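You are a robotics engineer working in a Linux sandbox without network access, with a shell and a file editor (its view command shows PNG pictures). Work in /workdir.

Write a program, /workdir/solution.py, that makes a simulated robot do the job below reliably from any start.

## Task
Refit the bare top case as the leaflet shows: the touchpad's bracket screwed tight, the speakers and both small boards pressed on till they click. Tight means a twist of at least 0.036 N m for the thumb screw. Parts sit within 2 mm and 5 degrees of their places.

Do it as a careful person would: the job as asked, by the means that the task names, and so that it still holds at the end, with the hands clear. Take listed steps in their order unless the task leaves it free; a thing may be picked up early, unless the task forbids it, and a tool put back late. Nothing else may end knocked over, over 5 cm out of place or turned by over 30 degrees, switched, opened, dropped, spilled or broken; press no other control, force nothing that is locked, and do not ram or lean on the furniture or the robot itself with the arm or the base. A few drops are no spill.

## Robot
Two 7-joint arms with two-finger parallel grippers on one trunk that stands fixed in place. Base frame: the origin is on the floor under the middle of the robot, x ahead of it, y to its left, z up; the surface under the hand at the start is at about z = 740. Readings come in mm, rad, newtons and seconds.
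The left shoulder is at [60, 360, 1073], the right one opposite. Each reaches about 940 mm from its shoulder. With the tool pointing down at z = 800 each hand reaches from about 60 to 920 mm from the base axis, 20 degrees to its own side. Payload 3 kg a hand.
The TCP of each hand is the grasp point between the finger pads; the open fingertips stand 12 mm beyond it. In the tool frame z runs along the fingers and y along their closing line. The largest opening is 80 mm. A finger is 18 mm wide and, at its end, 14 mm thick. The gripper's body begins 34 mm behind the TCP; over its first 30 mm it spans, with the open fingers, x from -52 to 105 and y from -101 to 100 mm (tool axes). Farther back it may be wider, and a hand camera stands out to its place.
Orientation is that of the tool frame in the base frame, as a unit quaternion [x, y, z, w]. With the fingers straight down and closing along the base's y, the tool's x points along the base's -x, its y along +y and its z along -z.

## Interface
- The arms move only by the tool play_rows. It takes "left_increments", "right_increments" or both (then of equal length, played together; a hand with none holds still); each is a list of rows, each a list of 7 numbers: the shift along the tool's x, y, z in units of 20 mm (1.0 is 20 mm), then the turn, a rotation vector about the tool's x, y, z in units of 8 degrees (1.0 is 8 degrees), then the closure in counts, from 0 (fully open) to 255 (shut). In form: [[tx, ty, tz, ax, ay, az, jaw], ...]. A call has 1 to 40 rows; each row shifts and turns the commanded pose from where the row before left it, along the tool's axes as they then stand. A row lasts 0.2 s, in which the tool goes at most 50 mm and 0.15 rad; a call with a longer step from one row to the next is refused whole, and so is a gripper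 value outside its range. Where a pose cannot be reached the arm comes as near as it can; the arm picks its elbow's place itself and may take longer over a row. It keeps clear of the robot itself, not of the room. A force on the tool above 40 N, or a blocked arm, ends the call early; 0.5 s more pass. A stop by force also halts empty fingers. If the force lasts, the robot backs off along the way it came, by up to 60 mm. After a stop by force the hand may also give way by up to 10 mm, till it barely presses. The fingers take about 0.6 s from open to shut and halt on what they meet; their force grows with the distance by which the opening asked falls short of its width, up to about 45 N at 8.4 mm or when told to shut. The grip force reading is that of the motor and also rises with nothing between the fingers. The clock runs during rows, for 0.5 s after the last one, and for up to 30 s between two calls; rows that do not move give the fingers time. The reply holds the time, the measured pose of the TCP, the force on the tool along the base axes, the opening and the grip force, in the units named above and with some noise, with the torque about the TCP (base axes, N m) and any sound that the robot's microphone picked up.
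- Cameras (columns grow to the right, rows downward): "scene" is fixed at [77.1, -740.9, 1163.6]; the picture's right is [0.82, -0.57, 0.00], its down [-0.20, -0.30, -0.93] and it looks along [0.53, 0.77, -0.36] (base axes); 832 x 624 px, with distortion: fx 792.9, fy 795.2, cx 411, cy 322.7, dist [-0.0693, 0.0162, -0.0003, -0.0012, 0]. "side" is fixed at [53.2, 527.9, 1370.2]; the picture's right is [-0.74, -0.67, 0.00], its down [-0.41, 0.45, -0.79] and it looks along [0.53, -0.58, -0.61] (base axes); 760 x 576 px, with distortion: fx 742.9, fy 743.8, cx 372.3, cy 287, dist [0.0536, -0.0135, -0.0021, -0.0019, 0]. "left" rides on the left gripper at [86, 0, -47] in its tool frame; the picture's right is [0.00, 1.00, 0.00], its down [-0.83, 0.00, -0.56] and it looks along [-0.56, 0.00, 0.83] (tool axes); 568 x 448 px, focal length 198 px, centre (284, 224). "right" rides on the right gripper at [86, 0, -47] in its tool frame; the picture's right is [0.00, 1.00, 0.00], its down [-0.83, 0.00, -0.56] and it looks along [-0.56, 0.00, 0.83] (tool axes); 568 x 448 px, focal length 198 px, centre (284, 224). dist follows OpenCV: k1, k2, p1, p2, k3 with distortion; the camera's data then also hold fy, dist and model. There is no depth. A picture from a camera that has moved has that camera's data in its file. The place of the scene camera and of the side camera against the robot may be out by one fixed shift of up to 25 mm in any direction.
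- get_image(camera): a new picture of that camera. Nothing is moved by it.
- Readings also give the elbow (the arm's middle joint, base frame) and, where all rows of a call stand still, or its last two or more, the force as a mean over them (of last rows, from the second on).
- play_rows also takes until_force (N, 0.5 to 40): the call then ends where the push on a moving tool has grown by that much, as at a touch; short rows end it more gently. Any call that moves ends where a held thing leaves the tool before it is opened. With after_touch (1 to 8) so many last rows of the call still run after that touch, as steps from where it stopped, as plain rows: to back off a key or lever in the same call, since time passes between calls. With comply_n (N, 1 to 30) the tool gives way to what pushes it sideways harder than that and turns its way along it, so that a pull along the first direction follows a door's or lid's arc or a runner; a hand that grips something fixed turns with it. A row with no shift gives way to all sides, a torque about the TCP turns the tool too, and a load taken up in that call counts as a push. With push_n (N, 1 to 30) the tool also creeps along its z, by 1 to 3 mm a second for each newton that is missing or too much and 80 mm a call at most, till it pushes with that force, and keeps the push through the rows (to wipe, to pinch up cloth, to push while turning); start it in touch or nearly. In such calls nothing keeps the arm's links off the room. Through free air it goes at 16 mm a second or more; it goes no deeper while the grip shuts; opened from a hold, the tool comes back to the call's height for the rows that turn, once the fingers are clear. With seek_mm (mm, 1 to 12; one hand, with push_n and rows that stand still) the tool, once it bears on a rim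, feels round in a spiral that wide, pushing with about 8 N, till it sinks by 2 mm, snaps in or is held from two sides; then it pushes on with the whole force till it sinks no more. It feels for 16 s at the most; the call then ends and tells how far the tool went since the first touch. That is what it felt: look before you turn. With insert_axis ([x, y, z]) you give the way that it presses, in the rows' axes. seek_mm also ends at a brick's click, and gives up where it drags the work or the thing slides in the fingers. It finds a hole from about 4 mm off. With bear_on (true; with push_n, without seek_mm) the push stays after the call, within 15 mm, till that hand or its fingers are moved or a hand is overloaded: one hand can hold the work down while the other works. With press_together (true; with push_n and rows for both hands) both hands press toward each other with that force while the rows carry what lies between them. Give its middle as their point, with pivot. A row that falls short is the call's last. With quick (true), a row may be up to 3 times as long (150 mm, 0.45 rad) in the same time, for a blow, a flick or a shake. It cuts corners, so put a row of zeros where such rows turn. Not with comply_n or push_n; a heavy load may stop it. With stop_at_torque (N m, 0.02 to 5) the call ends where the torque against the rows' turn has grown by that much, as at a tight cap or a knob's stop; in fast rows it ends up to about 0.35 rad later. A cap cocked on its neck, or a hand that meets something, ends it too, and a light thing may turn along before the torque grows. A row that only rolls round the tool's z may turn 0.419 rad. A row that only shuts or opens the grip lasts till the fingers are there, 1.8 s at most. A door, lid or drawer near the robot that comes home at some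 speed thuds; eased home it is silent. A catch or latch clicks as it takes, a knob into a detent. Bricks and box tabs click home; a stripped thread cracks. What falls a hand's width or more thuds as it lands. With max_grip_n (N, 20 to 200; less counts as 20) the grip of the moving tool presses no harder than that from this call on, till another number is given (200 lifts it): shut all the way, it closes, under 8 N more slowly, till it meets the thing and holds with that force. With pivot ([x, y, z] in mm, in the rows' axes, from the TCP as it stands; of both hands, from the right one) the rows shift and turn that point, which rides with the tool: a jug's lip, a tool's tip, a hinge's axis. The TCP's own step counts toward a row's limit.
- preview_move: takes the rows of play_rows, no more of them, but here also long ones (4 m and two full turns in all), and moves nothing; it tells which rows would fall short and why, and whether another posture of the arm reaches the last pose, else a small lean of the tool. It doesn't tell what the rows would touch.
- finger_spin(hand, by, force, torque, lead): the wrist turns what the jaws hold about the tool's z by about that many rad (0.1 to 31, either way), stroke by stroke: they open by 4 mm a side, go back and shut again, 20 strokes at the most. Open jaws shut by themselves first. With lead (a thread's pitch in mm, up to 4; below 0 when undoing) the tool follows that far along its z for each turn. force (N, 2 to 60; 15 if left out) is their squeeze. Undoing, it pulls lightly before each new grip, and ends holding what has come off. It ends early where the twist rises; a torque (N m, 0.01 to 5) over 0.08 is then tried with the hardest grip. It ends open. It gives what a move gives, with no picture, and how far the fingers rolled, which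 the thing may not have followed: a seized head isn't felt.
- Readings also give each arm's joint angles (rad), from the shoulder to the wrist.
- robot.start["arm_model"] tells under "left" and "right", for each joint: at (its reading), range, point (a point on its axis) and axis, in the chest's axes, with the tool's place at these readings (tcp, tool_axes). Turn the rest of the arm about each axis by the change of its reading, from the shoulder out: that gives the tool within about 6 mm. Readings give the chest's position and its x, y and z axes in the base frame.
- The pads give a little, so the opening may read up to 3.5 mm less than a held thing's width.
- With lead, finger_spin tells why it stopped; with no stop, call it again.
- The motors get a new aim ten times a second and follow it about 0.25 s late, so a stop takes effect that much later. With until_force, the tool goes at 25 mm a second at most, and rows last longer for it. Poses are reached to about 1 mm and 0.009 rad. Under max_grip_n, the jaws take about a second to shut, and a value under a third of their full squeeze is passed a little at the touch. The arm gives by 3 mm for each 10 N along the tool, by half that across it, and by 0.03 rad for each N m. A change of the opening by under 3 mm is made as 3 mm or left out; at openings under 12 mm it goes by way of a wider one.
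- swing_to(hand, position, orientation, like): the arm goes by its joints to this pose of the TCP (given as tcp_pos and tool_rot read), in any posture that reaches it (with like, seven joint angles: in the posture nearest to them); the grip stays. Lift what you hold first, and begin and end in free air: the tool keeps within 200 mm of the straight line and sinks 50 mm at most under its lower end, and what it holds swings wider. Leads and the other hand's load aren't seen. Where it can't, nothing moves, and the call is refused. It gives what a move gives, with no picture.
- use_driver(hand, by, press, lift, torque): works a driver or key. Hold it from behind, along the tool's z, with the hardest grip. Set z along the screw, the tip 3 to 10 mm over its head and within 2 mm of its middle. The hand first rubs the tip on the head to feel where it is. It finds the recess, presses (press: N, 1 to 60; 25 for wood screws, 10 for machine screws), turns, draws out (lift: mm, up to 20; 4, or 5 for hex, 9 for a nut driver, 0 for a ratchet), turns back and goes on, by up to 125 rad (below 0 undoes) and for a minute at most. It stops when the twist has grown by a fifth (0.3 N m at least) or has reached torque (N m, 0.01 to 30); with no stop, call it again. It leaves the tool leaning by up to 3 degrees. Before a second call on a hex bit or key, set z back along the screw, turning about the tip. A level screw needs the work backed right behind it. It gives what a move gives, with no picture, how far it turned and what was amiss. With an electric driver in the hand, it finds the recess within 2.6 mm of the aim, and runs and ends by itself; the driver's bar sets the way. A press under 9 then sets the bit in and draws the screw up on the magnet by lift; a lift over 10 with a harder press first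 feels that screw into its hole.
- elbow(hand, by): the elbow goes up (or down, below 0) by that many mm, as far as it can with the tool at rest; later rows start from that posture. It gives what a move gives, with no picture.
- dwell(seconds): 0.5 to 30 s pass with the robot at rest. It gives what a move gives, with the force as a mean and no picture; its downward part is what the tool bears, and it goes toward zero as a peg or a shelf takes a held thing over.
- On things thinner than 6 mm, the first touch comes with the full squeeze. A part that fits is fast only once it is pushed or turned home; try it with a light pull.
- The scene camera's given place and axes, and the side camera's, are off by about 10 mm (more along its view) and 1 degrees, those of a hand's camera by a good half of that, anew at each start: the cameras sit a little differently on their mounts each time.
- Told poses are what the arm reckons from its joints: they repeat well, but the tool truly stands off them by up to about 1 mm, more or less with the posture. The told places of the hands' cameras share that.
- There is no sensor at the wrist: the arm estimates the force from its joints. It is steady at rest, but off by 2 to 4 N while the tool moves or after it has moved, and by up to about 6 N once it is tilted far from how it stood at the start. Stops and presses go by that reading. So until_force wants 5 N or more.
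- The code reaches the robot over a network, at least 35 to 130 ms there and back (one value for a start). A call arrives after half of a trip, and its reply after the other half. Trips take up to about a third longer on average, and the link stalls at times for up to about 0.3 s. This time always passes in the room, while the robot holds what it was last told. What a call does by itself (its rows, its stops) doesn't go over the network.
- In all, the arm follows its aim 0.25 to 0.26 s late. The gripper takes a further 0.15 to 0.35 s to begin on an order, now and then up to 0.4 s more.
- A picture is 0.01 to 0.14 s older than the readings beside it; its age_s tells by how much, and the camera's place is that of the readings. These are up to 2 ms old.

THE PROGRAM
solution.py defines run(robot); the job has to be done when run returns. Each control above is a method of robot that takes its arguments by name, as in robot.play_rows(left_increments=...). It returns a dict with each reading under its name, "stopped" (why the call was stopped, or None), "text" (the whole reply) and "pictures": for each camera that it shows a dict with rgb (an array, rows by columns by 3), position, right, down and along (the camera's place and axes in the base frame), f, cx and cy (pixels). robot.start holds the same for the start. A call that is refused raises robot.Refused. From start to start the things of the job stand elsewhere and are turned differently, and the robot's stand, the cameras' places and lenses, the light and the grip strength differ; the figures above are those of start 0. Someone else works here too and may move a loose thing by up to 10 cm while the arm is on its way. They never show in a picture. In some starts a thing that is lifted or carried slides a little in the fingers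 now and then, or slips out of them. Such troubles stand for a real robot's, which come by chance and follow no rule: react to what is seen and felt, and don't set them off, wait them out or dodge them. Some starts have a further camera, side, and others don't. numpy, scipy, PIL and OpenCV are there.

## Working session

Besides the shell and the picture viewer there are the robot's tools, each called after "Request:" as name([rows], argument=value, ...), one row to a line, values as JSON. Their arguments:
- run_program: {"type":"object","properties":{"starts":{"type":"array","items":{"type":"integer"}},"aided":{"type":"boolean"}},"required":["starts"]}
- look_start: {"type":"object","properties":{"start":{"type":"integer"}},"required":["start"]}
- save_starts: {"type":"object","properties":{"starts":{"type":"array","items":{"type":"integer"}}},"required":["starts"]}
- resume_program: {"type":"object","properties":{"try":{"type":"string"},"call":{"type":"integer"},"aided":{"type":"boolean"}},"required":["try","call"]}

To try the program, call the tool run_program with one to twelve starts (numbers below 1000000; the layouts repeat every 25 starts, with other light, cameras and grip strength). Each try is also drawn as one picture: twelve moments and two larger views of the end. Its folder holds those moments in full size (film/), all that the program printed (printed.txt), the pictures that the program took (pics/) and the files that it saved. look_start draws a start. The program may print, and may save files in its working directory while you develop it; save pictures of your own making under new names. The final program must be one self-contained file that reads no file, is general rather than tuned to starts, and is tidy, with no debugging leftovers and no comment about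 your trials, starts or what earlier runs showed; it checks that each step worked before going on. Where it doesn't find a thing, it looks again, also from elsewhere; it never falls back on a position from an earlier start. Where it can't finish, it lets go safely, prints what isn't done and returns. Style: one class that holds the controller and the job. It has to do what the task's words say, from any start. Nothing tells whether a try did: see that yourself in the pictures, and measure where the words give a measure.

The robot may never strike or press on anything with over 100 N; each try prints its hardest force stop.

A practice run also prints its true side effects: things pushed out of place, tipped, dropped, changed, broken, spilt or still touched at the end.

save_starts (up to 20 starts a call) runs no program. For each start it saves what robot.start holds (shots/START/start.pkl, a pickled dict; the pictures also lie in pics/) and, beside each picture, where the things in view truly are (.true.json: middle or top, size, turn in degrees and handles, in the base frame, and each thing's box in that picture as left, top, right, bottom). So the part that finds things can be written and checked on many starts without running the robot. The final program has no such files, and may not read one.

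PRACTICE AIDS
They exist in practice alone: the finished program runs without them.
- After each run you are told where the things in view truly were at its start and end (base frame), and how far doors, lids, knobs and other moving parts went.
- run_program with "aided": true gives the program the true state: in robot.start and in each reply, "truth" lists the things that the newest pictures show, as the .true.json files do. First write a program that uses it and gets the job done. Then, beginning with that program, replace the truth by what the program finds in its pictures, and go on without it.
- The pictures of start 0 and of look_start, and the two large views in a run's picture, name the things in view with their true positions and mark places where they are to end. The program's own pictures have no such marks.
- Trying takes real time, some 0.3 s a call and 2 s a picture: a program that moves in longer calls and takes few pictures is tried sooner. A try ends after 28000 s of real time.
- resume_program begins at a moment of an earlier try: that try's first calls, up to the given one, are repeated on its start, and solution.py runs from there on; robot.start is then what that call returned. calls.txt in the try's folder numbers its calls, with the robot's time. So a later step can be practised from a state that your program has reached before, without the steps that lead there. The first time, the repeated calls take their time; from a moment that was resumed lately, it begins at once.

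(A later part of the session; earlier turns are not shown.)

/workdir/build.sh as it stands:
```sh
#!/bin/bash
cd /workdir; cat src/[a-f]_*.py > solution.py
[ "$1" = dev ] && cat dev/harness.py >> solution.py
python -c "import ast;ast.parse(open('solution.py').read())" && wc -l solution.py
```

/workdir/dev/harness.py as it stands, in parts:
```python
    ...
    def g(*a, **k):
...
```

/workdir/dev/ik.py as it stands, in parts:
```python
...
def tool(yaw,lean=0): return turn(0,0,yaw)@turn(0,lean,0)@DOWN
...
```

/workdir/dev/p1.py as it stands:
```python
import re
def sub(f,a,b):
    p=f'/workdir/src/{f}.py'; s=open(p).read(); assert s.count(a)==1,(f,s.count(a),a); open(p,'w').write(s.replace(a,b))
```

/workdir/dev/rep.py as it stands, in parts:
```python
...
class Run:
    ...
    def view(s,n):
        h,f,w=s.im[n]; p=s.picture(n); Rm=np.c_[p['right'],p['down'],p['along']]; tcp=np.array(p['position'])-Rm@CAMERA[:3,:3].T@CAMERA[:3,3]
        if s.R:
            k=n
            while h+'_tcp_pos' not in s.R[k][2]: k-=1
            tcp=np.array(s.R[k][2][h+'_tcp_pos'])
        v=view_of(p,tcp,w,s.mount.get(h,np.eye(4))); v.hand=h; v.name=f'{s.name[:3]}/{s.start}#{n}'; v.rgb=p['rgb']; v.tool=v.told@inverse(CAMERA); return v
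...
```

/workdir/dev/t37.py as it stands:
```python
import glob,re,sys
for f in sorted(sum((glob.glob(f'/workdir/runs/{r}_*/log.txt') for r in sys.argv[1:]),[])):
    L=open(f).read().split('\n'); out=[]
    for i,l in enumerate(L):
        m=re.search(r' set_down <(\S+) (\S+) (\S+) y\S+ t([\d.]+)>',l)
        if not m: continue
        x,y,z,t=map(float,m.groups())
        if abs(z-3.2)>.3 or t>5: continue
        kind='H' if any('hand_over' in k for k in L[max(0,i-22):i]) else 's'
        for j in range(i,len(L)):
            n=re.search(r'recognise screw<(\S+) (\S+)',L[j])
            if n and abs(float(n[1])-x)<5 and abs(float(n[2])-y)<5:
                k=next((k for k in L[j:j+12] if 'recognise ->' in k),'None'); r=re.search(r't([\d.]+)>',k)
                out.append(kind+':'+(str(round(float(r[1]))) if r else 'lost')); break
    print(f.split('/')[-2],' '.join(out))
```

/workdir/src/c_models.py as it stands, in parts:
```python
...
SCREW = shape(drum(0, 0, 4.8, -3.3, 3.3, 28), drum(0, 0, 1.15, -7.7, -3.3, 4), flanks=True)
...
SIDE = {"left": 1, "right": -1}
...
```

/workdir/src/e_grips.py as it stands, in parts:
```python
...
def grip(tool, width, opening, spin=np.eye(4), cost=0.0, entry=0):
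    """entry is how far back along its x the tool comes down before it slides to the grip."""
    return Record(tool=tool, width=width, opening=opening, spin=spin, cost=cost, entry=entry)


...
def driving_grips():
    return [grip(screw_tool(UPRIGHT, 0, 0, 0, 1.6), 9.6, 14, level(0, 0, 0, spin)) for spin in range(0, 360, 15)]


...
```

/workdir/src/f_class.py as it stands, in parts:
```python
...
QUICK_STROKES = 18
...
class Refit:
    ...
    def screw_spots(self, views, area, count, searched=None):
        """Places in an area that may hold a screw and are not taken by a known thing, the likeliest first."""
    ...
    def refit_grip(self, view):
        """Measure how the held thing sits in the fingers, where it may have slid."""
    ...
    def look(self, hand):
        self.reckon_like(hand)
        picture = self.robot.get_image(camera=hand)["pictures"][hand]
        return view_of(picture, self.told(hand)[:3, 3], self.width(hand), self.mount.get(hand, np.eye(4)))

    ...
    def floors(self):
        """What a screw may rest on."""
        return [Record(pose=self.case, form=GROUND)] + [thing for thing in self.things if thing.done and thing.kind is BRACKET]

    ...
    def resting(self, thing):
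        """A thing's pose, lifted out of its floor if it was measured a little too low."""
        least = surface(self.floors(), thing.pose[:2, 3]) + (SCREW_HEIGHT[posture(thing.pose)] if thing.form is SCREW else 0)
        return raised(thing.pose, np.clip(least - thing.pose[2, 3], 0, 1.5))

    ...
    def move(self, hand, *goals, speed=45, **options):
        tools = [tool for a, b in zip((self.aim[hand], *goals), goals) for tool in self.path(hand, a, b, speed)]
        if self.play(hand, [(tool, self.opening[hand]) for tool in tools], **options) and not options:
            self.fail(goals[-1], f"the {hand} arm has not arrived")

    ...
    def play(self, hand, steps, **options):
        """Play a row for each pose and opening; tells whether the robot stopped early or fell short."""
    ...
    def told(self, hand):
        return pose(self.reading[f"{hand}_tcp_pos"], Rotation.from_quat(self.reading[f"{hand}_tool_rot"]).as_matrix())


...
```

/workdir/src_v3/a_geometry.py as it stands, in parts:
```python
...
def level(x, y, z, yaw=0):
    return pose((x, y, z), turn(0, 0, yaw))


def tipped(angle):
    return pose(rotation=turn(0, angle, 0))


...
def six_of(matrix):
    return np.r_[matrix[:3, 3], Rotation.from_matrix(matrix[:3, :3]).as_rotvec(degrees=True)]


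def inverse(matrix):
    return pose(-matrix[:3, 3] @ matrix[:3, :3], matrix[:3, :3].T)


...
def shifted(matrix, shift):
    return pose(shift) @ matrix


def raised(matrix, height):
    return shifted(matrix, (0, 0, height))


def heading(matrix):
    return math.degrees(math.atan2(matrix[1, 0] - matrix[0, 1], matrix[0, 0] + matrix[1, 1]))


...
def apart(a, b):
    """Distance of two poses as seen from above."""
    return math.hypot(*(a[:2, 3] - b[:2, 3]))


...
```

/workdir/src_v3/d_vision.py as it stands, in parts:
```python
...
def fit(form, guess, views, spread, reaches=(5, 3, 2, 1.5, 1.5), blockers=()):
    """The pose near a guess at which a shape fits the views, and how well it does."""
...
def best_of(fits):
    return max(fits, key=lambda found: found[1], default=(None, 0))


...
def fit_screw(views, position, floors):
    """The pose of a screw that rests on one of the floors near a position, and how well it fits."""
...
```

```bash
cd /workdir/dev; cat > t38.py <<'E'
from rep import *
for run in sys.argv[1:]:
    R=Run(run); txt='\n'.join(R.lines)
    good=[int(m[1]) for m in re.finditer(r'#(\d+) image \w+ ?\n[^\n]*refit_grip[^\n]*\n[^\n]*fit screw',txt)]
    o=[]
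    for n in good:
        v=R.view(n); g=driving_grips()[0]; T=v.tool@inverse(g.tool)
        a=best_of(fit(SCREW,T@level(0,0,dz)@tipped(t),[v],np.r_[.3,.1,1,.2,8,.2],(3,2,1.5,1.5,1.5)) for t in (-10,0,10) for dz in (0,1.5))
        s=six_of(inverse(T)@a[0]); o.append('%s%+.0f/%.1f(%.2f)'%(v.hand[0],s[4],s[2],a[1]))
    print(run[-3:],' '.join(o),flush=True)
E
ls ../runs | grep 020 | OMP_NUM_THREADS=1 xargs -P2 -n3 python t38.py
```

```text
200 r-0/0.5(0.83) r+2/0.1(0.77) r+3/1.5(0.73) r-1/1.9(0.74) r+0/1.5(0.83) r+3/1.1(0.75) r+1/0.2(0.72) r-2/0.6(0.81)
204 l+2/0.1(0.91) l+3/-0.0(0.82) r+1/-1.0(0.69) r-1/-0.8(0.86) r-0/-0.2(0.89) r+1/-0.3(0.82) r+2/-0.2(0.84) r-2/0.1(0.85)
201 l+3/0.2(0.85) l+3/0.4(0.87) l+3/0.5(0.82) l+3/0.4(0.75) r+3/0.2(0.82) r+2/0.2(0.82) r+4/0.1(0.79) r+4/0.0(0.68)
208 l+3/0.4(0.89) l+4/0.4(0.85) r+1/0.1(0.70) r+3/-0.2(0.78) r+1/0.5(0.77) r+4/0.3(0.78) l+2/0.6(0.71) l+1/0.7(0.80)
210 r+2/1.3(0.83) r+3/1.2(0.84) r+3/0.1(0.83) r+1/0.4(0.78) l+0/2.5(0.74) l+11/2.5(0.45) l-2/1.0(0.79) l+2/0.7(0.73) r+2/1.0(0.87) r-1/1.2(0.88)
203 l+4/0.4(0.81) l+2/0.5(0.85) r-0/1.0(0.74) r+1/0.7(0.81) r+1/1.6(0.72) r+2/1.4(0.79) r+0/0.9(0.91) r+2/0.8(0.85) r+2/0.0(0.80) r+2/0.1(0.89)
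211 l+3/1.0(0.91) l+4/1.0(0.88) r+3/0.9(0.83) r+2/1.1(0.84) r+1/0.6(0.86) r+2/0.6(0.85) r+2/1.0(0.82) r-0/1.2(0.81)
214 l+4/0.5(0.79) l+1/0.8(0.84) r+1/0.6(0.72) r+3/0.3(0.75) r+3/1.1(0.81) r+3/1.2(0.91) r+3/1.0(0.76) r+3/1.0(0.84)
218 l+2/0.3(0.85) l+3/0.2(0.82) r+3/0.1(0.68) r+0/0.4(0.74) l+3/0.6(0.89) l+2/0.7(0.82) r-3/0.5(0.80) r+1/0.1(0.69)
220 l+4/0.8(0.75) l+3/0.9(0.84) r-1/2.0(0.78) r-2/0.9(0.84) r-0/0.7(0.73) r+3/0.5(0.73) r-1/0.8(0.82) r-5/0.8(0.72) r-1/0.2(0.76)
223 l+1/0.3(0.85) l+2/0.2(0.83) l+2/0.3(0.89) l+0/0.6(0.85) r-1/1.1(0.86) r+3/0.6(0.82) r-2/1.1(0.83) r+2/0.7(0.83)
215 l+4/-0.7(0.90) l+3/-0.5(0.82) l-1/0.5(0.75) l+4/0.1(0.81) r+4/2.4(0.85) r+4/2.4(0.80) r+2/2.3(0.67) r+2/2.3(0.70)
```

```bash
cd /workdir/dev; cat > p3.py <<'E'
from p1 import sub
sub('f_class','''        goal = thing.pose @ grasp.spin @ grasp.tool
''','''        goal = self.resting(thing) @ grasp.spin @ grasp.tool
''')
sub('f_class','''        found, support = fit(thing.form, guess, [view], np.r_[axes @ (0.3, 0.1, 0.8), 0.2, 0.2, 0.2], (3, 2, 1.5, 1.5))
        if thing.form is not SCREW:
            slid = fit(thing.form, guess, [view], np.r_[axes @ (3, 0.1, 3), axes @ (0.2, 5, 0.2)], (8, 6, 4, 3, 2, 1.5, 1.5))
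            found, support = slid if slid[1] > support + 0.1 else (found, support)
        if support < 0.3 or thing.form is SCREW and np.linalg.norm((found - guess)[:3, 3]) > 2:
            raise RuntimeError("it has slid in the fingers")
''','''        measure = partial(fit, thing.form, views=[view], spread=np.r_[axes @ (0.3, 0.1, 0.8), 0.2, 0.2, 0.2], reaches=(3, 2, 1.5, 1.5))
        found, support = measure(guess)
        if thing.form is SCREW:
            slid = best_of(measure(guess @ level(0, 0, lift) @ tipped(angle)) for lift, angle in product((-1.5, 0, 1.5), tips))
        else:
            slid = measure(guess, spread=np.r_[axes @ (3, 0.1, 3), axes @ (0.2, 5, 0.2)], reaches=(8, 6, 4, 3, 2, 1.5, 1.5))
        found, support = slid if slid[1] > support + 0.1 else (found, support)
        if support < 0.3 or thing.form is SCREW and not 7.5 < (inverse(found) @ tool)[2, 3] < 12.5:
            raise RuntimeError("it has slid in the fingers")
''')
sub('f_class','''    def refit_grip(self, view):
        """Measure how the held thing sits in the fingers, where it may have slid."""''','''    def refit_grip(self, view, tips=(0,)):
        """Measure how the held thing sits in the fingers, where it may have slid; a screw may be tipped by one of tips."""''')
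sub('f_class','''        screw, hand, axis = self.held, self.held.hand, self.aim[self.held.hand]
        screw.pose, screw.axis = self.told(hand) @ inverse(screw.grip.tool), inverse(self.case) @ axis
        self.held, screw.attached, misses = None, True, 0
        self.play(hand, [(axis @ level(0, 0, 0, angle), 0) for angle in (22.5, 45)])
        for stroke in range(QUICK_STROKES):
            back = [(axis @ level(0, 0, stroke / 8, angle), 14.5) for angle in np.linspace(45, -45, 5)]
            forth = [(axis @ level(0, 0, (stroke + step / 4) / 8, 22.5 * step - 45), 0) for step in range(5)]
''','''        screw, hand = self.held, self.held.hand
        too_low = max(0, 9.7 - screw.grip.tool[2, 3])
        axis = raised(self.aim[hand], too_low)
        screw.pose, screw.axis = self.told(hand) @ inverse(screw.grip.tool), inverse(self.case) @ axis
        self.held, screw.attached, misses = None, True, 0
        self.play(hand, [(axis @ level(0, 0, too_low, angle), 0) for angle in (22.5, 45)])
        for stroke in range(QUICK_STROKES):
            depth = max(too_low, stroke / 8)
            back = [(axis @ level(0, 0, depth, angle), 14.5) for angle in np.linspace(45, -45, 5)]
            forth = [(axis @ level(0, 0, depth + step / 32, 22.5 * step - 45), 0) for step in range(5)]
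''')
sub('f_class','''        self.move(empty, shifted(self.aim[empty], (0, 60 * SIDE[empty], 0)), speed=15)
''','''        self.move(empty, shifted(self.aim[empty], (0, 60 * SIDE[empty], 0)), speed=15)
        if screw.hand == taker:
            self.refit_grip(self.look(taker), (-18, -12, -6, 0, 6, 12, 18))
''')
sub('f_class','''                turned = 0 if thing.form is SCREW else abs(heading(place)) / 30
''','''                turned = 2.5 * abs(place[0, 1]) if thing.form is SCREW else abs(heading(place)) / 30
''')
sub('f_class','''        """Poses, each with a cost, at which a thing tipped by an angle can rest on the strip before the case."""
''','''        """Poses, each with a cost, at which a thing tipped by an angle can rest on the strip before the case.

        A screw is best turned so that it would roll along the strip and not off it.
        """
''')
sub('f_class','''                spots = self.screw_spots(thing.views, area, 2, thing)
                found, score = best_of([(found, score)] + [fit_screw(thing.views, spot, self.floors()) for spot in spots])
''','''                fits = [fit_screw(thing.views, spot, self.floors()) for spot in self.screw_spots(thing.views, area, 3, thing)]
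                fits = [(place, merit - 0.13 * (apart(place, thing.pose) > 20)) for place, merit in fits]
                found, score = best_of([(found, score)] + fits)
''')
sub('f_class','''        for _ in range(3):
            expected = thing.pose''','''        for _ in range(5):
            expected = thing.pose''')
sub('f_class','- (0, 0, 5)) > 2.5]','- (0, 0, 5)) > 1.2]')
E
python p3.py; cd ..; ./build.sh dev; cd dev; (seq 0 24 | OMP_NUM_THREADS=1 xargs -P2 -n13 python t15.py) | grep  "FAIL\|NONE"; sed -n 1,60p t27.py
```

```text
1610 solution.py
1 ANONE Ar4/L0 to:r2/L0 br:l3/L0 S:Hl3/L0>l3/L0 S:l4/L0 S:r3/L0 S:r4/L0 lef:l3/L0 rig:l3/L0 pow:r2/L0 por:r2/L0 sup:r1/L0 1
4 to:l1/L0 br:l3/L0 S:l3/L0 S:r4/L0 S:r3/L0 S:ANONE>Hl3/L0>r4/L0 lef:l3/L0 rig:r5/L0 pow:r9/L15 por:r2/L0 sup:r13/L20 0
from t15 import *
class Done(Exception): pass
def solve(r,sc,hole):
    o=''
    for _ in range(6):
        a=posture(sc.pose)
        if a==0 and r.plan(sc,driving_grips(),[(r.case@hole,0)]): return o+'D'
        if a in(90,180) and r.plan(sc,shank_grips(a)): return o+'H'
        if a==46 and r.plan(sc,head_grips(a,True),r.free_places(sc,0)): return o+'U'
        if p:=r.plan(sc,head_grips(a),r.free_places(sc,a)): return o+'A%.0f'%p.cost
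        try: r.sweep(sc); o+='s'
        except RuntimeError: return o+'FAIL'
    return o+'FAIL'
def mock(r):
    for n in 'travel come_down feel move withdraw'.split(): setattr(r,n,lambda *a,**k:None)
    return r
def rand(seed,area):
    g=np.random.default_rng(seed); s=seed%25; r=mock(mk(s))
    for n,k,seat in STEPS_BEFORE_SCREWS:
        p=r.part_for(k,level(*seat)); p.pose=r.case@level(*seat); p.done=True
    sc=r.loose(THUMB_SCREW)[0]
    while True:
        a=g.choice([0,0,46,90,90,180]); xy=g.uniform(area[::2],area[1::2]); P=r.case@level(*xy,0)
        P=level(*P[:2,3],surface(r.floors(),P[:2,3])+SCREW_HEIGHT[a],g.uniform(0,360))@tipped(a)
        pts=moved(P,np.vstack([circle(0,0,4.8,z,count=12)[:,:3] for z in (-3.3,3.3)]+[[(0,0,-7.6)]]))
        if clearance(r.obstacles(sc),pts)>-0.6: break
    sc.pose=P; return r,sc,a,xy
if __name__=='__main__':
    area=np.array(eval(sys.argv[1]),float)
    for seed in map(int,sys.argv[2:]):
        r,sc,a,xy=rand(seed,area); print(seed,int(r.case[0,3]),a,xy.round(),solve(r,sc,level(*HOLES[0],SCREW_STARTED)),flush=True)
```

Request:
run_program(starts=[226,229,233,235,236,240,241,243,244,246,247,249])

```text
start 226: the program ran to its end; ended at 1186 s after 596 calls; force stops 0; side effects: none; picture: runs/021_start226/film.png
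truly, at the start (base frame, mm): touchpad middle [719.0, -48.0, 761.0], turned 51.0 degrees; steel bracket middle [630.0, 220.0, 760.0], turned -93.0 degrees; keyboard support bar middle [570.0, -305.0, 760.0], turned -88.0 degrees; thumb screw middle [610.0, 3.0, 753.0], turned 179.0 degrees; thumb screw middle [611.0, -62.0, 754.0], turned 34.0 degrees; thumb screw middle [656.0, -189.0, 754.0], turned -43.0 degrees; thumb screw middle [756.0, -396.0, 754.0], turned 71.0 degrees; speaker middle [540.0, 170.0, 761.0], turned -82.0 degrees; speaker middle [540.0, 270.0, 761.0], turned -96.0 degrees; power button board middle [665.0, -245.0, 761.0], turned -90.0 degrees; port board middle [665.0, -335.0, 760.0], turned -90.0 degrees; blue job board middle [640.0, -30.0, 766.0], turned -90.0 degrees; bare top case middle [675.0, -30.0, 754.0], turned -90.0 degrees; test drive middle [765.0, 460.0, 794.0], turned -90.0 degrees
truly, at the end (base frame, mm): touchpad middle [625.0, -30.0, 756.0], turned -90.0 degrees; steel bracket middle [625.0, -29.0, 759.0], turned -90.0 degrees; keyboard support bar middle [721.0, -30.0, 757.0], turned -90.0 degrees; thumb screw middle [607.0, 25.0, 758.0], turned -177.0 degrees; thumb screw middle [643.0, 25.0, 758.0], turned 65.0 degrees; thumb screw middle [643.0, -84.0, 758.0], turned 41.0 degrees; thumb screw middle [607.0, -84.0, 758.0], turned -6.0 degrees; speaker middle [606.0, -135.0, 757.0], turned -90.0 degrees; speaker middle [606.0, 75.0, 757.0], turned -90.0 degrees; power button board middle [644.0, 75.0, 758.0], turned -90.0 degrees; port board middle [644.0, -135.0, 758.0], turned -90.0 degrees; data lead middle [677.0, -600.0, 743.0]
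The top case is refitted.
t 1186.4 cpu 93

start 229: the program ran to its end; ended at 1296 s after 652 calls; force stops 0; side effects: none; picture: runs/021_start229/film.png
truly, at the start (base frame, mm): touchpad middle [811.0, 261.0, 760.0], turned -72.0 degrees; steel bracket middle [730.0, 220.0, 760.0], turned -93.0 degrees; keyboard support bar middle [670.0, -305.0, 760.0], turned -88.0 degrees; thumb screw middle [815.0, -284.0, 754.0], turned 150.0 degrees; thumb screw middle [585.0, -76.0, 754.0], turned -3.0 degrees; thumb screw middle [874.0, -428.0, 745.0], turned -173.0 degrees; thumb screw middle [815.0, -332.0, 754.0], turned -115.0 degrees; speaker middle [640.0, 170.0, 761.0], turned -82.0 degrees; speaker middle [640.0, 270.0, 761.0], turned -96.0 degrees; power button board middle [765.0, -245.0, 761.0], turned -90.0 degrees; port board middle [765.0, -335.0, 760.0], turned -90.0 degrees; blue job board middle [740.0, -30.0, 766.0], turned -90.0 degrees; bare top case middle [775.0, -30.0, 754.0], turned -90.0 degrees; test drive middle [865.0, 460.0, 794.0], turned -90.0 degrees
truly, at the end (base frame, mm): touchpad middle [725.0, -30.0, 756.0], turned -90.0 degrees; steel bracket middle [725.0, -29.0, 759.0], turned -90.0 degrees; keyboard support bar middle [821.0, -29.0, 757.0], turned -90.0 degrees; thumb screw middle [707.0, 25.0, 758.0], turned 93.0 degrees; thumb screw middle [743.0, 25.0, 758.0], turned 50.0 degrees; thumb screw middle [707.0, -84.0, 758.0], turned 10.0 degrees; thumb screw middle [743.0, -84.0, 758.0], turned -166.0 degrees; speaker middle [706.0, -135.0, 757.0], turned -90.0 degrees; speaker middle [706.0, 75.0, 757.0], turned -90.0 degrees; power button board middle [744.0, 75.0, 758.0], turned -90.0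 degrees; port board middle [744.0, -135.0, 758.0], turned -90.0 degrees
The top case is refitted.
t 1296.0 cpu 88

start 233: the program ran to its end; ended at 1373 s after 735 calls; force stops 0; side effects: none; picture: runs/021_start233/film.png
truly, at the start (base frame, mm): touchpad middle [715.0, 205.0, 760.0], turned 64.0 degrees; steel bracket middle [580.0, 270.0, 760.0], turned -93.0 degrees; keyboard support bar middle [520.0, -255.0, 760.0], turned -88.0 degrees; thumb screw middle [620.0, 133.0, 759.0], turned 73.0 degrees; thumb screw middle [510.0, 47.0, 754.0], turned -15.0 degrees; thumb screw middle [432.0, -284.0, 754.0], turned 41.0 degrees; thumb screw middle [565.0, -381.0, 745.0], turned 0.0 degrees; speaker middle [490.0, 220.0, 761.0], turned -82.0 degrees; speaker middle [490.0, 320.0, 761.0], turned -96.0 degrees; power button board middle [615.0, -195.0, 760.0], turned -90.0 degrees; port board middle [615.0, -285.0, 760.0], turned -90.0 degrees; blue job board middle [590.0, 20.0, 766.0], turned -90.0 degrees; bare top case middle [625.0, 20.0, 754.0], turned -90.0 degrees; test drive middle [715.0, 510.0, 794.0], turned -90.0 degrees; data lead middle [627.0, -550.0, 743.0]; graphics card middle [733.0, 565.0, 775.0], turned 0.0 degrees
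truly, at the end (base frame, mm): touchpad middle [574.0, 20.0, 756.0], turned -90.0 degrees; steel bracket middle [574.0, 20.0, 759.0], turned -90.0 degrees; keyboard support bar middle [671.0, 21.0, 757.0], turned -90.0 degrees; thumb screw middle [593.0, 75.0, 758.0], turned 102.0 degrees; thumb screw middle [557.0, 75.0, 758.0], turned -137.0 degrees; thumb screw middle [593.0, -34.0, 758.0], turned -48.0 degrees; thumb screw middle [557.0, -34.0, 758.0], turned 126.0 degrees; speaker middle [556.0, -85.0, 757.0], turned -90.0 degrees; speaker middle [556.0, 125.0, 757.0], turned -90.0 degrees; power button board middle [594.0, 125.0, 758.0], turned -90.0 degrees; port board middle [594.0, -85.0, 758.0], turned -90.0 degrees; data lead middle [627.0, -550.0, 743.0]; power lead middle [627.0, -675.0, 743.0]; test drive middle [715.0, 510.0, 794.0], turned -90.0 degrees; graphics card middle [733.0, 565.0, 775.0], turned 0.0 degrees
touchpad: it has slipped out of the fingers
thumb screw 2: it has slipped out of the fingers
thumb screw 4: it has slipped out of the fingers
thumb screw 4: it has slipped out of the fingers
The top case is refitted.
t 1373.0 cpu 93

start 235: the program ran to its end; ended at 1717 s after 919 calls; force stops 0; side effects: none; picture: runs/021_start235/film.png
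truly, at the start (base frame, mm): touchpad middle [695.0, -5.0, 762.0], turned 62.0 degrees; steel bracket middle [630.0, 320.0, 760.0], turned -93.0 degrees; keyboard support bar middle [570.0, -205.0, 760.0], turned -88.0 degrees; thumb screw middle [821.0, -166.0, 745.0], turned 70.0 degrees; thumb screw middle [458.0, -159.0, 745.0], turned 86.0 degrees; thumb screw middle [838.0, -240.0, 745.0], turned -89.0 degrees; thumb screw middle [523.0, -207.0, 754.0], turned 35.0 degrees; speaker middle [540.0, 270.0, 761.0], turned -82.0 degrees; speaker middle [540.0, 370.0, 761.0], turned -96.0 degrees; power button board middle [665.0, -145.0, 760.0], turned -90.0 degrees; port board middle [665.0, -235.0, 760.0], turned -90.0 degrees; bare top case middle [675.0, 70.0, 754.0], turned -90.0 degrees; blue job board middle [640.0, 70.0, 766.0], turned -90.0 degrees; top case leaflet middle [970.0, 178.0, 873.0], turned -82.0 degrees; data lead middle [677.0, -500.0, 743.0]
truly, at the end (base frame, mm): touchpad middle [625.0, 70.0, 756.0], turned -90.0 degrees; steel bracket middle [625.0, 71.0, 759.0], turned -90.0 degrees; keyboard support bar middle [721.0, 71.0, 757.0], turned -90.0 degrees; thumb screw middle [643.0, 16.0, 758.0], turned 169.0 degrees; thumb screw middle [643.0, 125.0, 758.0], turned 164.0 degrees; thumb screw middle [607.0, 16.0, 758.0], turned -141.0 degrees; thumb screw middle [607.0, 125.0, 758.0], turned -51.0 degrees; speaker middle [606.0, -34.0, 757.0], turned -90.0 degrees; speaker middle [606.0, 176.0, 757.0], turned -90.0 degrees; power button board middle [644.0, 176.0, 758.0], turned -90.0 degrees; port board middle [644.0, -34.0, 758.0], turned -90.0 degrees; data lead middle [677.0, -500.0, 743.0]; power lead middle [677.0, -625.0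, 743.0]
thumb screw 1: it has slipped out of the fingers
thumb screw 3: the fingers have missed it
thumb screw 3: it is not where it was seen
thumb screw 3: the fingers have missed it
thumb screw 3: it has been moved
support bar: it has slipped out of the fingers
The top case is refitted.
t 1717.0 cpu 115

start 236: the program ran to its end; ended at 1076 s after 542 calls; force stops 0; side effects: none; picture: runs/021_start236/film.png
truly, at the start (base frame, mm): touchpad middle [799.0, -62.0, 757.0], turned 100.0 degrees; steel bracket middle [630.0, 170.0, 760.0], turned -93.0 degrees; keyboard support bar middle [570.0, -355.0, 760.0], turned -88.0 degrees; thumb screw middle [780.0, -328.0, 754.0], turned -144.0 degrees; thumb screw middle [627.0, -265.0, 754.0], turned -13.0 degrees; thumb screw middle [678.0, -194.0, 759.0], turned -110.0 degrees; thumb screw middle [646.0, -479.0, 746.0], turned -20.0 degrees; speaker middle [540.0, 120.0, 761.0], turned -82.0 degrees; speaker middle [540.0, 220.0, 761.0], turned -96.0 degrees; power button board middle [665.0, -295.0, 761.0], turned -90.0 degrees; port board middle [665.0, -385.0, 760.0], turned -90.0 degrees; data lead middle [677.0, -650.0, 743.0]; blue job board middle [640.0, -80.0, 766.0], turned -90.0 degrees; bare top case middle [675.0, -80.0, 754.0], turned -90.0 degrees; data plug middle [811.0, -621.0, 745.0], turned -90.0 degrees
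truly, at the end (base frame, mm): touchpad middle [625.0, -81.0, 756.0], turned -90.0 degrees; steel bracket middle [625.0, -81.0, 759.0], turned -90.0 degrees; keyboard support bar middle [722.0, -80.0, 757.0], turned -90.0 degrees; thumb screw middle [643.0, -135.0, 758.0], turned -166.0 degrees; thumb screw middle [607.0, -26.0, 758.0], turned -106.0 degrees; thumb screw middle [643.0, -26.0, 758.0], turned -169.0 degrees; thumb screw middle [607.0, -135.0, 758.0], turned 128.0 degrees; speaker middle [606.0, -185.0, 757.0], turned -90.0 degrees; speaker middle [606.0, 25.0, 757.0], turned -90.0 degrees; power button board middle [644.0, 25.0, 758.0], turned -90.0 degrees; port board middle [644.0, -185.0, 758.0], turned -90.0 degrees; data lead middle [677.0, -650.0, 743.0]
The top case is refitted.
t 1076.2 cpu 73

start 240: the program ran to its end; ended at 1956 s after 949 calls; force stops 0; side effects: none; picture: runs/021_start240/film.png
truly, at the start (base frame, mm): touchpad middle [767.0, 241.0, 763.0], turned -86.0 degrees; steel bracket middle [680.0, 370.0, 760.0], turned -93.0 degrees; keyboard support bar middle [620.0, -155.0, 760.0], turned -88.0 degrees; thumb screw middle [624.0, -261.0, 754.0], turned 140.0 degrees; thumb screw middle [623.0, 119.0, 753.0], turned -84.0 degrees; thumb screw middle [650.0, -221.0, 754.0], turned 12.0 degrees; thumb screw middle [553.0, -52.0, 754.0], turned 5.0 degrees; speaker middle [590.0, 320.0, 761.0], turned -82.0 degrees; speaker middle [590.0, 420.0, 761.0], turned -96.0 degrees; power button board middle [715.0, -94.0, 761.0], turned -90.0 degrees; port board middle [715.0, -185.0, 760.0], turned -90.0 degrees; blue job board middle [690.0, 120.0, 766.0], turned -90.0 degrees; bare top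 case middle [725.0, 120.0, 754.0], turned -90.0 degrees; data lead middle [727.0, -450.0, 743.0]
truly, at the end (base frame, mm): touchpad middle [675.0, 120.0, 756.0], turned -90.0 degrees; steel bracket middle [675.0, 120.0, 759.0], turned -90.0 degrees; keyboard support bar middle [771.0, 120.0, 757.0], turned -90.0 degrees; thumb screw middle [657.0, 65.0, 758.0], turned 156.0 degrees; thumb screw middle [693.0, 174.0, 758.0], turned 73.0 degrees; thumb screw middle [693.0, 65.0, 758.0], turned -12.0 degrees; thumb screw middle [657.0, 174.0, 758.0], turned 73.0 degrees; speaker middle [656.0, 15.0, 757.0], turned -90.0 degrees; speaker middle [656.0, 225.0, 757.0], turned -90.0 degrees; power button board middle [694.0, 225.0, 758.0], turned -90.0 degrees; port board middle [694.0, 15.0, 758.0], turned -90.0 degrees
thumb screw 4: it has slipped out of the fingers
thumb screw 4: it is not where it was seen
thumb screw 4: no screw is in sight
The top case is refitted.
t 1956.0 cpu 289

start 241: the program ran to its end; ended at 1116 s after 554 calls; force stops 0; side effects: none; picture: runs/021_start241/film.png
truly, at the start (base frame, mm): touchpad middle [834.0, 375.0, 757.0], turned -143.0 degrees; steel bracket middle [730.0, 320.0, 760.0], turned -93.0 degrees; keyboard support bar middle [670.0, -205.0, 760.0], turned -88.0 degrees; thumb screw middle [920.0, -223.0, 746.0], turned 45.0 degrees; thumb screw middle [600.0, -61.0, 754.0], turned -118.0 degrees; thumb screw middle [861.0, -104.0, 754.0], turned 111.0 degrees; thumb screw middle [643.0, 7.0, 754.0], turned -117.0 degrees; speaker middle [640.0, 270.0, 761.0], turned -82.0 degrees; speaker middle [640.0, 370.0, 761.0], turned -96.0 degrees; power button board middle [765.0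, -145.0, 760.0], turned -90.0 degrees; port board middle [765.0, -235.0, 760.0], turned -90.0 degrees; blue job board middle [740.0, 70.0, 766.0], turned -90.0 degrees; bare top case middle [775.0, 70.0, 754.0], turned -90.0 degrees
truly, at the end (base frame, mm): touchpad middle [725.0, 70.0, 756.0], turned -90.0 degrees; steel bracket middle [725.0, 69.0, 759.0], turned -90.0 degrees; keyboard support bar middle [822.0, 70.0, 757.0], turned -90.0 degrees; thumb screw middle [707.0, 15.0, 758.0], turned 117.0 degrees; thumb screw middle [707.0, 124.0, 758.0], turned -56.0 degrees; thumb screw middle [743.0, 15.0, 758.0], turned 112.0 degrees; thumb screw middle [743.0, 124.0, 758.0], turned -74.0 degrees; speaker middle [706.0, -35.0, 757.0], turned -90.0 degrees; speaker middle [706.0, 175.0, 757.0], turned -90.0 degrees; power button board middle [744.0, 175.0, 758.0], turned -90.0 degrees; port board middle [744.0, -35.0, 758.0], turned -90.0 degrees
The top case is refitted.
t 1115.9 cpu 79

start 243: the program ran to its end; ended at 1240 s after 630 calls; force stops 0; side effects: none; picture: runs/021_start243/film.png
truly, at the start (base frame, mm): touchpad middle [688.0, 306.0, 755.0], turned -1.0 degrees; steel bracket middle [580.0, 270.0, 760.0], turned -93.0 degrees; keyboard support bar middle [520.0, -255.0, 760.0], turned -88.0 degrees; thumb screw middle [493.0, -8.0, 754.0], turned -151.0 degrees; thumb screw middle [580.0, -368.0, 754.0], turned 99.0 degrees; thumb screw middle [767.0, -244.0, 744.0], turned 92.0 degrees; thumb screw middle [549.0, -95.0, 757.0], turned 59.0 degrees; speaker middle [490.0, 220.0, 761.0], turned -82.0 degrees; speaker middle [490.0, 320.0, 761.0], turned -96.0 degrees; power button board middle [615.0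, -195.0, 761.0], turned -90.0 degrees; port board middle [615.0, -285.0, 760.0], turned -90.0 degrees; bare top case middle [625.0, 20.0, 754.0], turned -90.0 degrees; data lead middle [627.0, -550.0, 743.0]; top case leaflet middle [930.0, 105.0, 873.0], turned -100.0 degrees; blue job board middle [590.0, 20.0, 766.0], turned -90.0 degrees; test drive middle [715.0, 510.0, 794.0], turned -90.0 degrees
truly, at the end (base frame, mm): touchpad middle [574.0, 19.0, 756.0], turned -90.0 degrees; steel bracket middle [575.0, 19.0, 759.0], turned -90.0 degrees; keyboard support bar middle [671.0, 20.0, 757.0], turned -90.0 degrees; thumb screw middle [593.0, 74.0, 758.0], turned -85.0 degrees; thumb screw middle [557.0, -35.0, 758.0], turned 16.0 degrees; thumb screw middle [593.0, -35.0, 758.0], turned 167.0 degrees; thumb screw middle [557.0, 74.0, 758.0], turned -139.0 degrees; speaker middle [556.0, -86.0, 757.0], turned -90.0 degrees; speaker middle [556.0, 124.0, 757.0], turned -90.0 degrees; power button board middle [594.0, 125.0, 758.0], turned -90.0 degrees; port board middle [594.0, -85.0, 758.0], turned -90.0 degrees; data lead middle [627.0, -550.0, 743.0]; power lead middle [626.0, -675.0, 743.0]; test drive middle [715.0, 510.0, 794.0], turned -90.0 degrees; graphics card middle [733.0, 565.0, 775.0], turned 0.0 degrees
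The top case is refitted.
t 1239.6 cpu 100

start 244: the program ran to its end; ended at 1051 s after 513 calls; force stops 0; side effects: none; picture: runs/021_start244/film.png
truly, at the start (base frame, mm): touchpad middle [836.0, 413.0, 757.0], turned -167.0 degrees; steel bracket middle [730.0, 370.0, 760.0], turned -93.0 degrees; keyboard support bar middle [670.0, -155.0, 760.0], turned -88.0 degrees; thumb screw middle [634.0, 54.0, 754.0], turned 120.0 degrees; thumb screw middle [660.0, 68.0, 754.0], turned -176.0 degrees; thumb screw middle [813.0, -257.0, 754.0], turned -84.0 degrees; thumb screw middle [880.0, -125.0, 754.0], turned 122.0 degrees; speaker middle [640.0, 320.0, 761.0], turned -82.0 degrees; speaker middle [640.0, 420.0, 761.0], turned -96.0 degrees; power button board middle [765.0, -95.0, 760.0], turned -90.0 degrees; port board middle [765.0, -185.0, 760.0], turned -90.0 degrees; blue job board middle [740.0, 120.0, 766.0], turned -90.0 degrees; bare top case middle [775.0, 120.0, 754.0], turned -90.0 degrees; data lead middle [777.0, -450.0, 743.0]
truly, at the end (base frame, mm): touchpad middle [725.0, 120.0, 756.0], turned -90.0 degrees; steel bracket middle [724.0, 120.0, 759.0], turned -90.0 degrees; keyboard support bar middle [820.0, 122.0, 757.0], turned -90.0 degrees; thumb screw middle [706.0, 175.0, 758.0], turned 165.0 degrees; thumb screw middle [742.0, 175.0, 758.0], turned 168.0 degrees; thumb screw middle [706.0, 66.0, 758.0], turned -170.0 degrees; thumb screw middle [742.0, 66.0, 758.0], turned 169.0 degrees; speaker middle [705.0, 16.0, 757.0], turned -90.0 degrees; speaker middle [705.0, 226.0, 757.0], turned -90.0 degrees; power button board middle [743.0, 226.0, 758.0], turned -90.0 degrees; port board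 middle [743.0, 16.0, 758.0], turned -90.0 degrees
The top case is refitted.
t 1050.7 cpu 74

start 246: the program ran to its end; ended at 1166 s after 589 calls; force stops 0; side effects: none; picture: runs/021_start246/film.png
truly, at the start (base frame, mm): touchpad middle [691.0, -23.0, 762.0], turned -138.0 degrees; steel bracket middle [580.0, 220.0, 760.0], turned -93.0 degrees; keyboard support bar middle [520.0, -305.0, 760.0], turned -88.0 degrees; thumb screw middle [393.0, -185.0, 746.0], turned -147.0 degrees; thumb screw middle [425.0, -324.0, 754.0], turned 33.0 degrees; thumb screw middle [682.0, -228.0, 754.0], turned 107.0 degrees; thumb screw middle [635.0, -380.0, 754.0], turned 123.0 degrees; speaker middle [490.0, 170.0, 761.0], turned -82.0 degrees; speaker middle [490.0, 270.0, 761.0], turned -96.0 degrees; power button board middle [615.0, -245.0, 760.0], turned -90.0 degrees; port board middle [615.0, -335.0, 760.0], turned -90.0 degrees; top case leaflet middle [899.0, 97.0, 873.0], turned -93.0 degrees; bare top case middle [625.0, -30.0, 754.0], turned -90.0 degrees; blue job board middle [590.0, -30.0, 766.0], turned -90.0 degrees; data lead middle [627.0, -600.0, 743.0]; data plug middle [761.0, -571.0, 745.0], turned -90.0 degrees
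truly, at the end (base frame, mm): touchpad middle [575.0, -30.0, 756.0], turned -90.0 degrees; steel bracket middle [575.0, -30.0, 759.0], turned -90.0 degrees; keyboard support bar middle [672.0, -30.0, 757.0], turned -90.0 degrees; thumb screw middle [557.0, 25.0, 758.0], turned -50.0 degrees; thumb screw middle [593.0, -84.0, 758.0], turned 44.0 degrees; thumb screw middle [593.0, 25.0, 758.0], turned -15.0 degrees; thumb screw middle [557.0, -84.0, 758.0], turned 4.0 degrees; speaker middle [556.0, -135.0, 757.0], turned -90.0 degrees; speaker middle [556.0, 75.0, 757.0], turned -90.0 degrees; power button board middle [594.0, 75.0, 758.0], turned -90.0 degrees; port board middle [594.0, -135.0, 758.0], turned -90.0 degrees; data lead middle [627.0, -600.0, 743.0]; test drive middle [715.0, 460.0, 794.0], turned -90.0 degrees; power lead middle [627.0, -725.0, 743.0]
thumb screw 3: it has slipped out of the fingers
The top case is refitted.
t 1165.9 cpu 83

start 247: the program ran to its end; ended at 1299 s after 649 calls; force stops 0; side effects: none; picture: runs/021_start247/film.png
truly, at the start (base frame, mm): touchpad middle [826.0, 38.0, 762.0], turned -140.0 degrees; steel bracket middle [680.0, 270.0, 760.0], turned -93.0 degrees; keyboard support bar middle [620.0, -255.0, 760.0], turned -88.0 degrees; thumb screw middle [581.0, -128.0, 754.0], turned 66.0 degrees; thumb screw middle [579.0, -15.0, 754.0], turned 19.0 degrees; thumb screw middle [548.0, -323.0, 754.0], turned -73.0 degrees; thumb screw middle [692.0, -147.0, 754.0], turned 44.0 degrees; speaker middle [590.0, 220.0, 761.0], turned -82.0 degrees; speaker middle [590.0, 320.0, 761.0], turned -96.0 degrees; power button board middle [715.0, -195.0, 761.0], turned -90.0 degrees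; port board middle [715.0, -285.0, 760.0], turned -90.0 degrees; blue job board middle [690.0, 20.0, 766.0], turned -90.0 degrees; bare top case middle [725.0, 20.0, 754.0], turned -90.0 degrees
truly, at the end (base frame, mm): touchpad middle [675.0, 20.0, 756.0], turned -90.0 degrees; steel bracket middle [675.0, 19.0, 759.0], turned -90.0 degrees; keyboard support bar middle [771.0, 20.0, 757.0], turned -90.0 degrees; thumb screw middle [693.0, -35.0, 758.0], turned 7.0 degrees; thumb screw middle [693.0, 74.0, 758.0], turned 70.0 degrees; thumb screw middle [657.0, -35.0, 758.0], turned -146.0 degrees; thumb screw middle [657.0, 74.0, 758.0], turned -175.0 degrees; speaker middle [656.0, -85.0, 757.0], turned -90.0 degrees; speaker middle [656.0, 125.0, 757.0], turned -90.0 degrees; power button board middle [694.0, 125.0, 758.0], turned -90.0 degrees; port board middle [694.0, -85.0, 758.0], turned -90.0 degrees
thumb screw 2: it has slipped out of the fingers
The top case is refitted.
t 1299.2 cpu 107

start 249: the program ran to its end; ended at 1676 s after 839 calls; force stops 0; side effects: none; picture: runs/021_start249/film.png
truly, at the start (base frame, mm): touchpad middle [650.0, -91.0, 762.0], turned 123.0 degrees; steel bracket middle [530.0, 170.0, 760.0], turned -93.0 degrees; keyboard support bar middle [470.0, -355.0, 760.0], turned -88.0 degrees; thumb screw middle [537.0, -111.0, 754.0], turned 114.0 degrees; thumb screw middle [537.0, -243.0, 754.0], turned -125.0 degrees; thumb screw middle [485.0, -130.0, 758.0], turned 111.0 degrees; thumb screw middle [404.0, -362.0, 754.0], turned 111.0 degrees; speaker middle [440.0, 120.0, 761.0], turned -82.0 degrees; speaker middle [440.0, 220.0, 761.0], turned -96.0 degrees; power button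 board middle [565.0, -295.0, 760.0], turned -90.0 degrees; port board middle [565.0, -385.0, 760.0], turned -90.0 degrees; bare top case middle [575.0, -80.0, 754.0], turned -90.0 degrees; blue job board middle [540.0, -80.0, 766.0], turned -90.0 degrees; data lead middle [577.0, -650.0, 743.0]; top case leaflet middle [884.0, -138.0, 873.0], turned -90.0 degrees; data plug middle [711.0, -621.0, 745.0], turned -90.0 degrees
truly, at the end (base frame, mm): touchpad middle [525.0, -80.0, 756.0], turned -90.0 degrees; steel bracket middle [526.0, -80.0, 759.0], turned -90.0 degrees; keyboard support bar middle [621.0, -79.0, 757.0], turned -90.0 degrees; thumb screw middle [543.0, -25.0, 758.0], turned 99.0 degrees; thumb screw middle [507.0, -25.0, 758.0], turned 100.0 degrees; thumb screw middle [507.0, -134.0, 758.0], turned 127.0 degrees; thumb screw middle [543.0, -134.0, 758.0], turned 45.0 degrees; speaker middle [506.0, 25.0, 757.0], turned -90.0 degrees; speaker middle [506.0, -185.0, 757.0], turned -90.0 degrees; power button board middle [544.0, 25.0, 758.0], turned -90.0 degrees; port board middle [544.0, -185.0, 758.0], turned -90.0 degrees; data lead middle [577.0, -650.0, 743.0]; test drive middle [665.0, 410.0, 794.0], turned -90.0 degrees; graphics card middle [683.0, 465.0, 775.0], turned 0.0 degrees; memory module middle [685.0, 517.0, 760.0], turned -90.0 degrees; memory module middle [685.0, 560.0, 760.0], turned -90.0 degrees
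thumb screw 4: the fingers cannot get at the screw
power button board: it has slipped out of the fingers
power button board: it is not where it was seen
power button board: the part is not in sight
The top case is refitted.
t 1676.1 cpu 223
```

```bash
cd /workdir; for s in 233 235 240 246 247 249; do echo == $s; grep -n -E "held thing left|slipped" runs/021_start$s/log.txt | grep -E "#" | sed -e 's/ J [-0-9.,]*//; s/  */ /g' | cut -c1-140;  done; python dev/t37.py 021; grep -h -A24 " hand_over" runs/021_*/log.txt | grep -A22 refit_grip | grep -c "fit screw"
```

```text
== 233
156: 153.0 #87 l 22 <-50.2 16.8 42.8 y179.7 t0.4> w 0.0 F [0.4, -0.3, 1.7] stopped in row 22 (left hand): the held thing left the tool; the 
507: 436.6 #237 r 4 <-150.8 -30.7 25.9 y89.8 t0.3> w 3.1 F [-0.4, 1.0, -1.1] until_force=15 stopped in row 4 (right hand): the held thing le
777: 764.3 #378 r 14 <-150.3 -34.5 41.9 y89.7 t30.2> w 0.0 F [1.0, 2.8, 0.7] stopped in row 14 (right hand): the held thing left the tool; t
910: 867.1 #437 r 14 <-148.0 -31.7 35.8 y148.4 t10.5> w 0.0 F [-0.9, 1.2, -0.1] stopped in row 5 (right hand): the held thing left the tool;
== 235
301: 244.2 #144 l 3 <-149.3 -61.2 17.6 y0.3 t0.2> w 0.0 F [-1.9, 0.7, -0.2] stopped in row 3 (left hand): the held thing left the tool; the 
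1947:1670.8 #886 l 4 <-105.2 -275.3 29.6 y-88.2 t0.2> w 0.0 F [-1.8, -1.5, -0.4] until_force=15 stopped in row 4 (left hand): the held thing
== 240
876: 871.0 #424 r 13 <-75.2 -119.1 44.0 y15.4 t0.3> w 0.0 F [1.7, 0.1, -0.1] heard: thud | stopped in row 10 (right hand): the held thing le
== 246
612: 616.0 #302 r 12 <-161.4 -238.5 41.0 y34.7 t0.3> w 0.0 F [-2.4, -0.7, -2.6] stopped in row 3 (right hand): the held thing left the tool;
== 247
550: 502.8 #263 r 26 <-144.8 -40.2 101.9 y-83.3 t86.3> w 0.0 F [1.5, -2.1, 0.5] stopped in row 24 (right hand): the held thing left the tool
== 249
1337:1343.2 #647 r 13 <-18.9 -93.6 43.3 y89.8 t0.5> w 0.0 F [1.3, -2.1, 3.6] stopped in row 5 (right hand): the held thing left the tool; th
021_start226 s:0 s:0 s:0
021_start229 s:90 s:90 s:90 s:0
021_start233 s:0 s:90 s:90 s:90 s:0
021_start235 s:0 s:90 s:90 s:90 s:90 s:0 s:90 s:0
021_start236 s:0 s:0
021_start240 s:90 s:90 s:0 s:0
021_start241 s:0 s:0
021_start243 s:90 s:0 s:0
021_start244 s:0
021_start246 s:0 s:0 s:0
021_start247 s:0 s:0
021_start249 s:0 s:90 s:0
401
```

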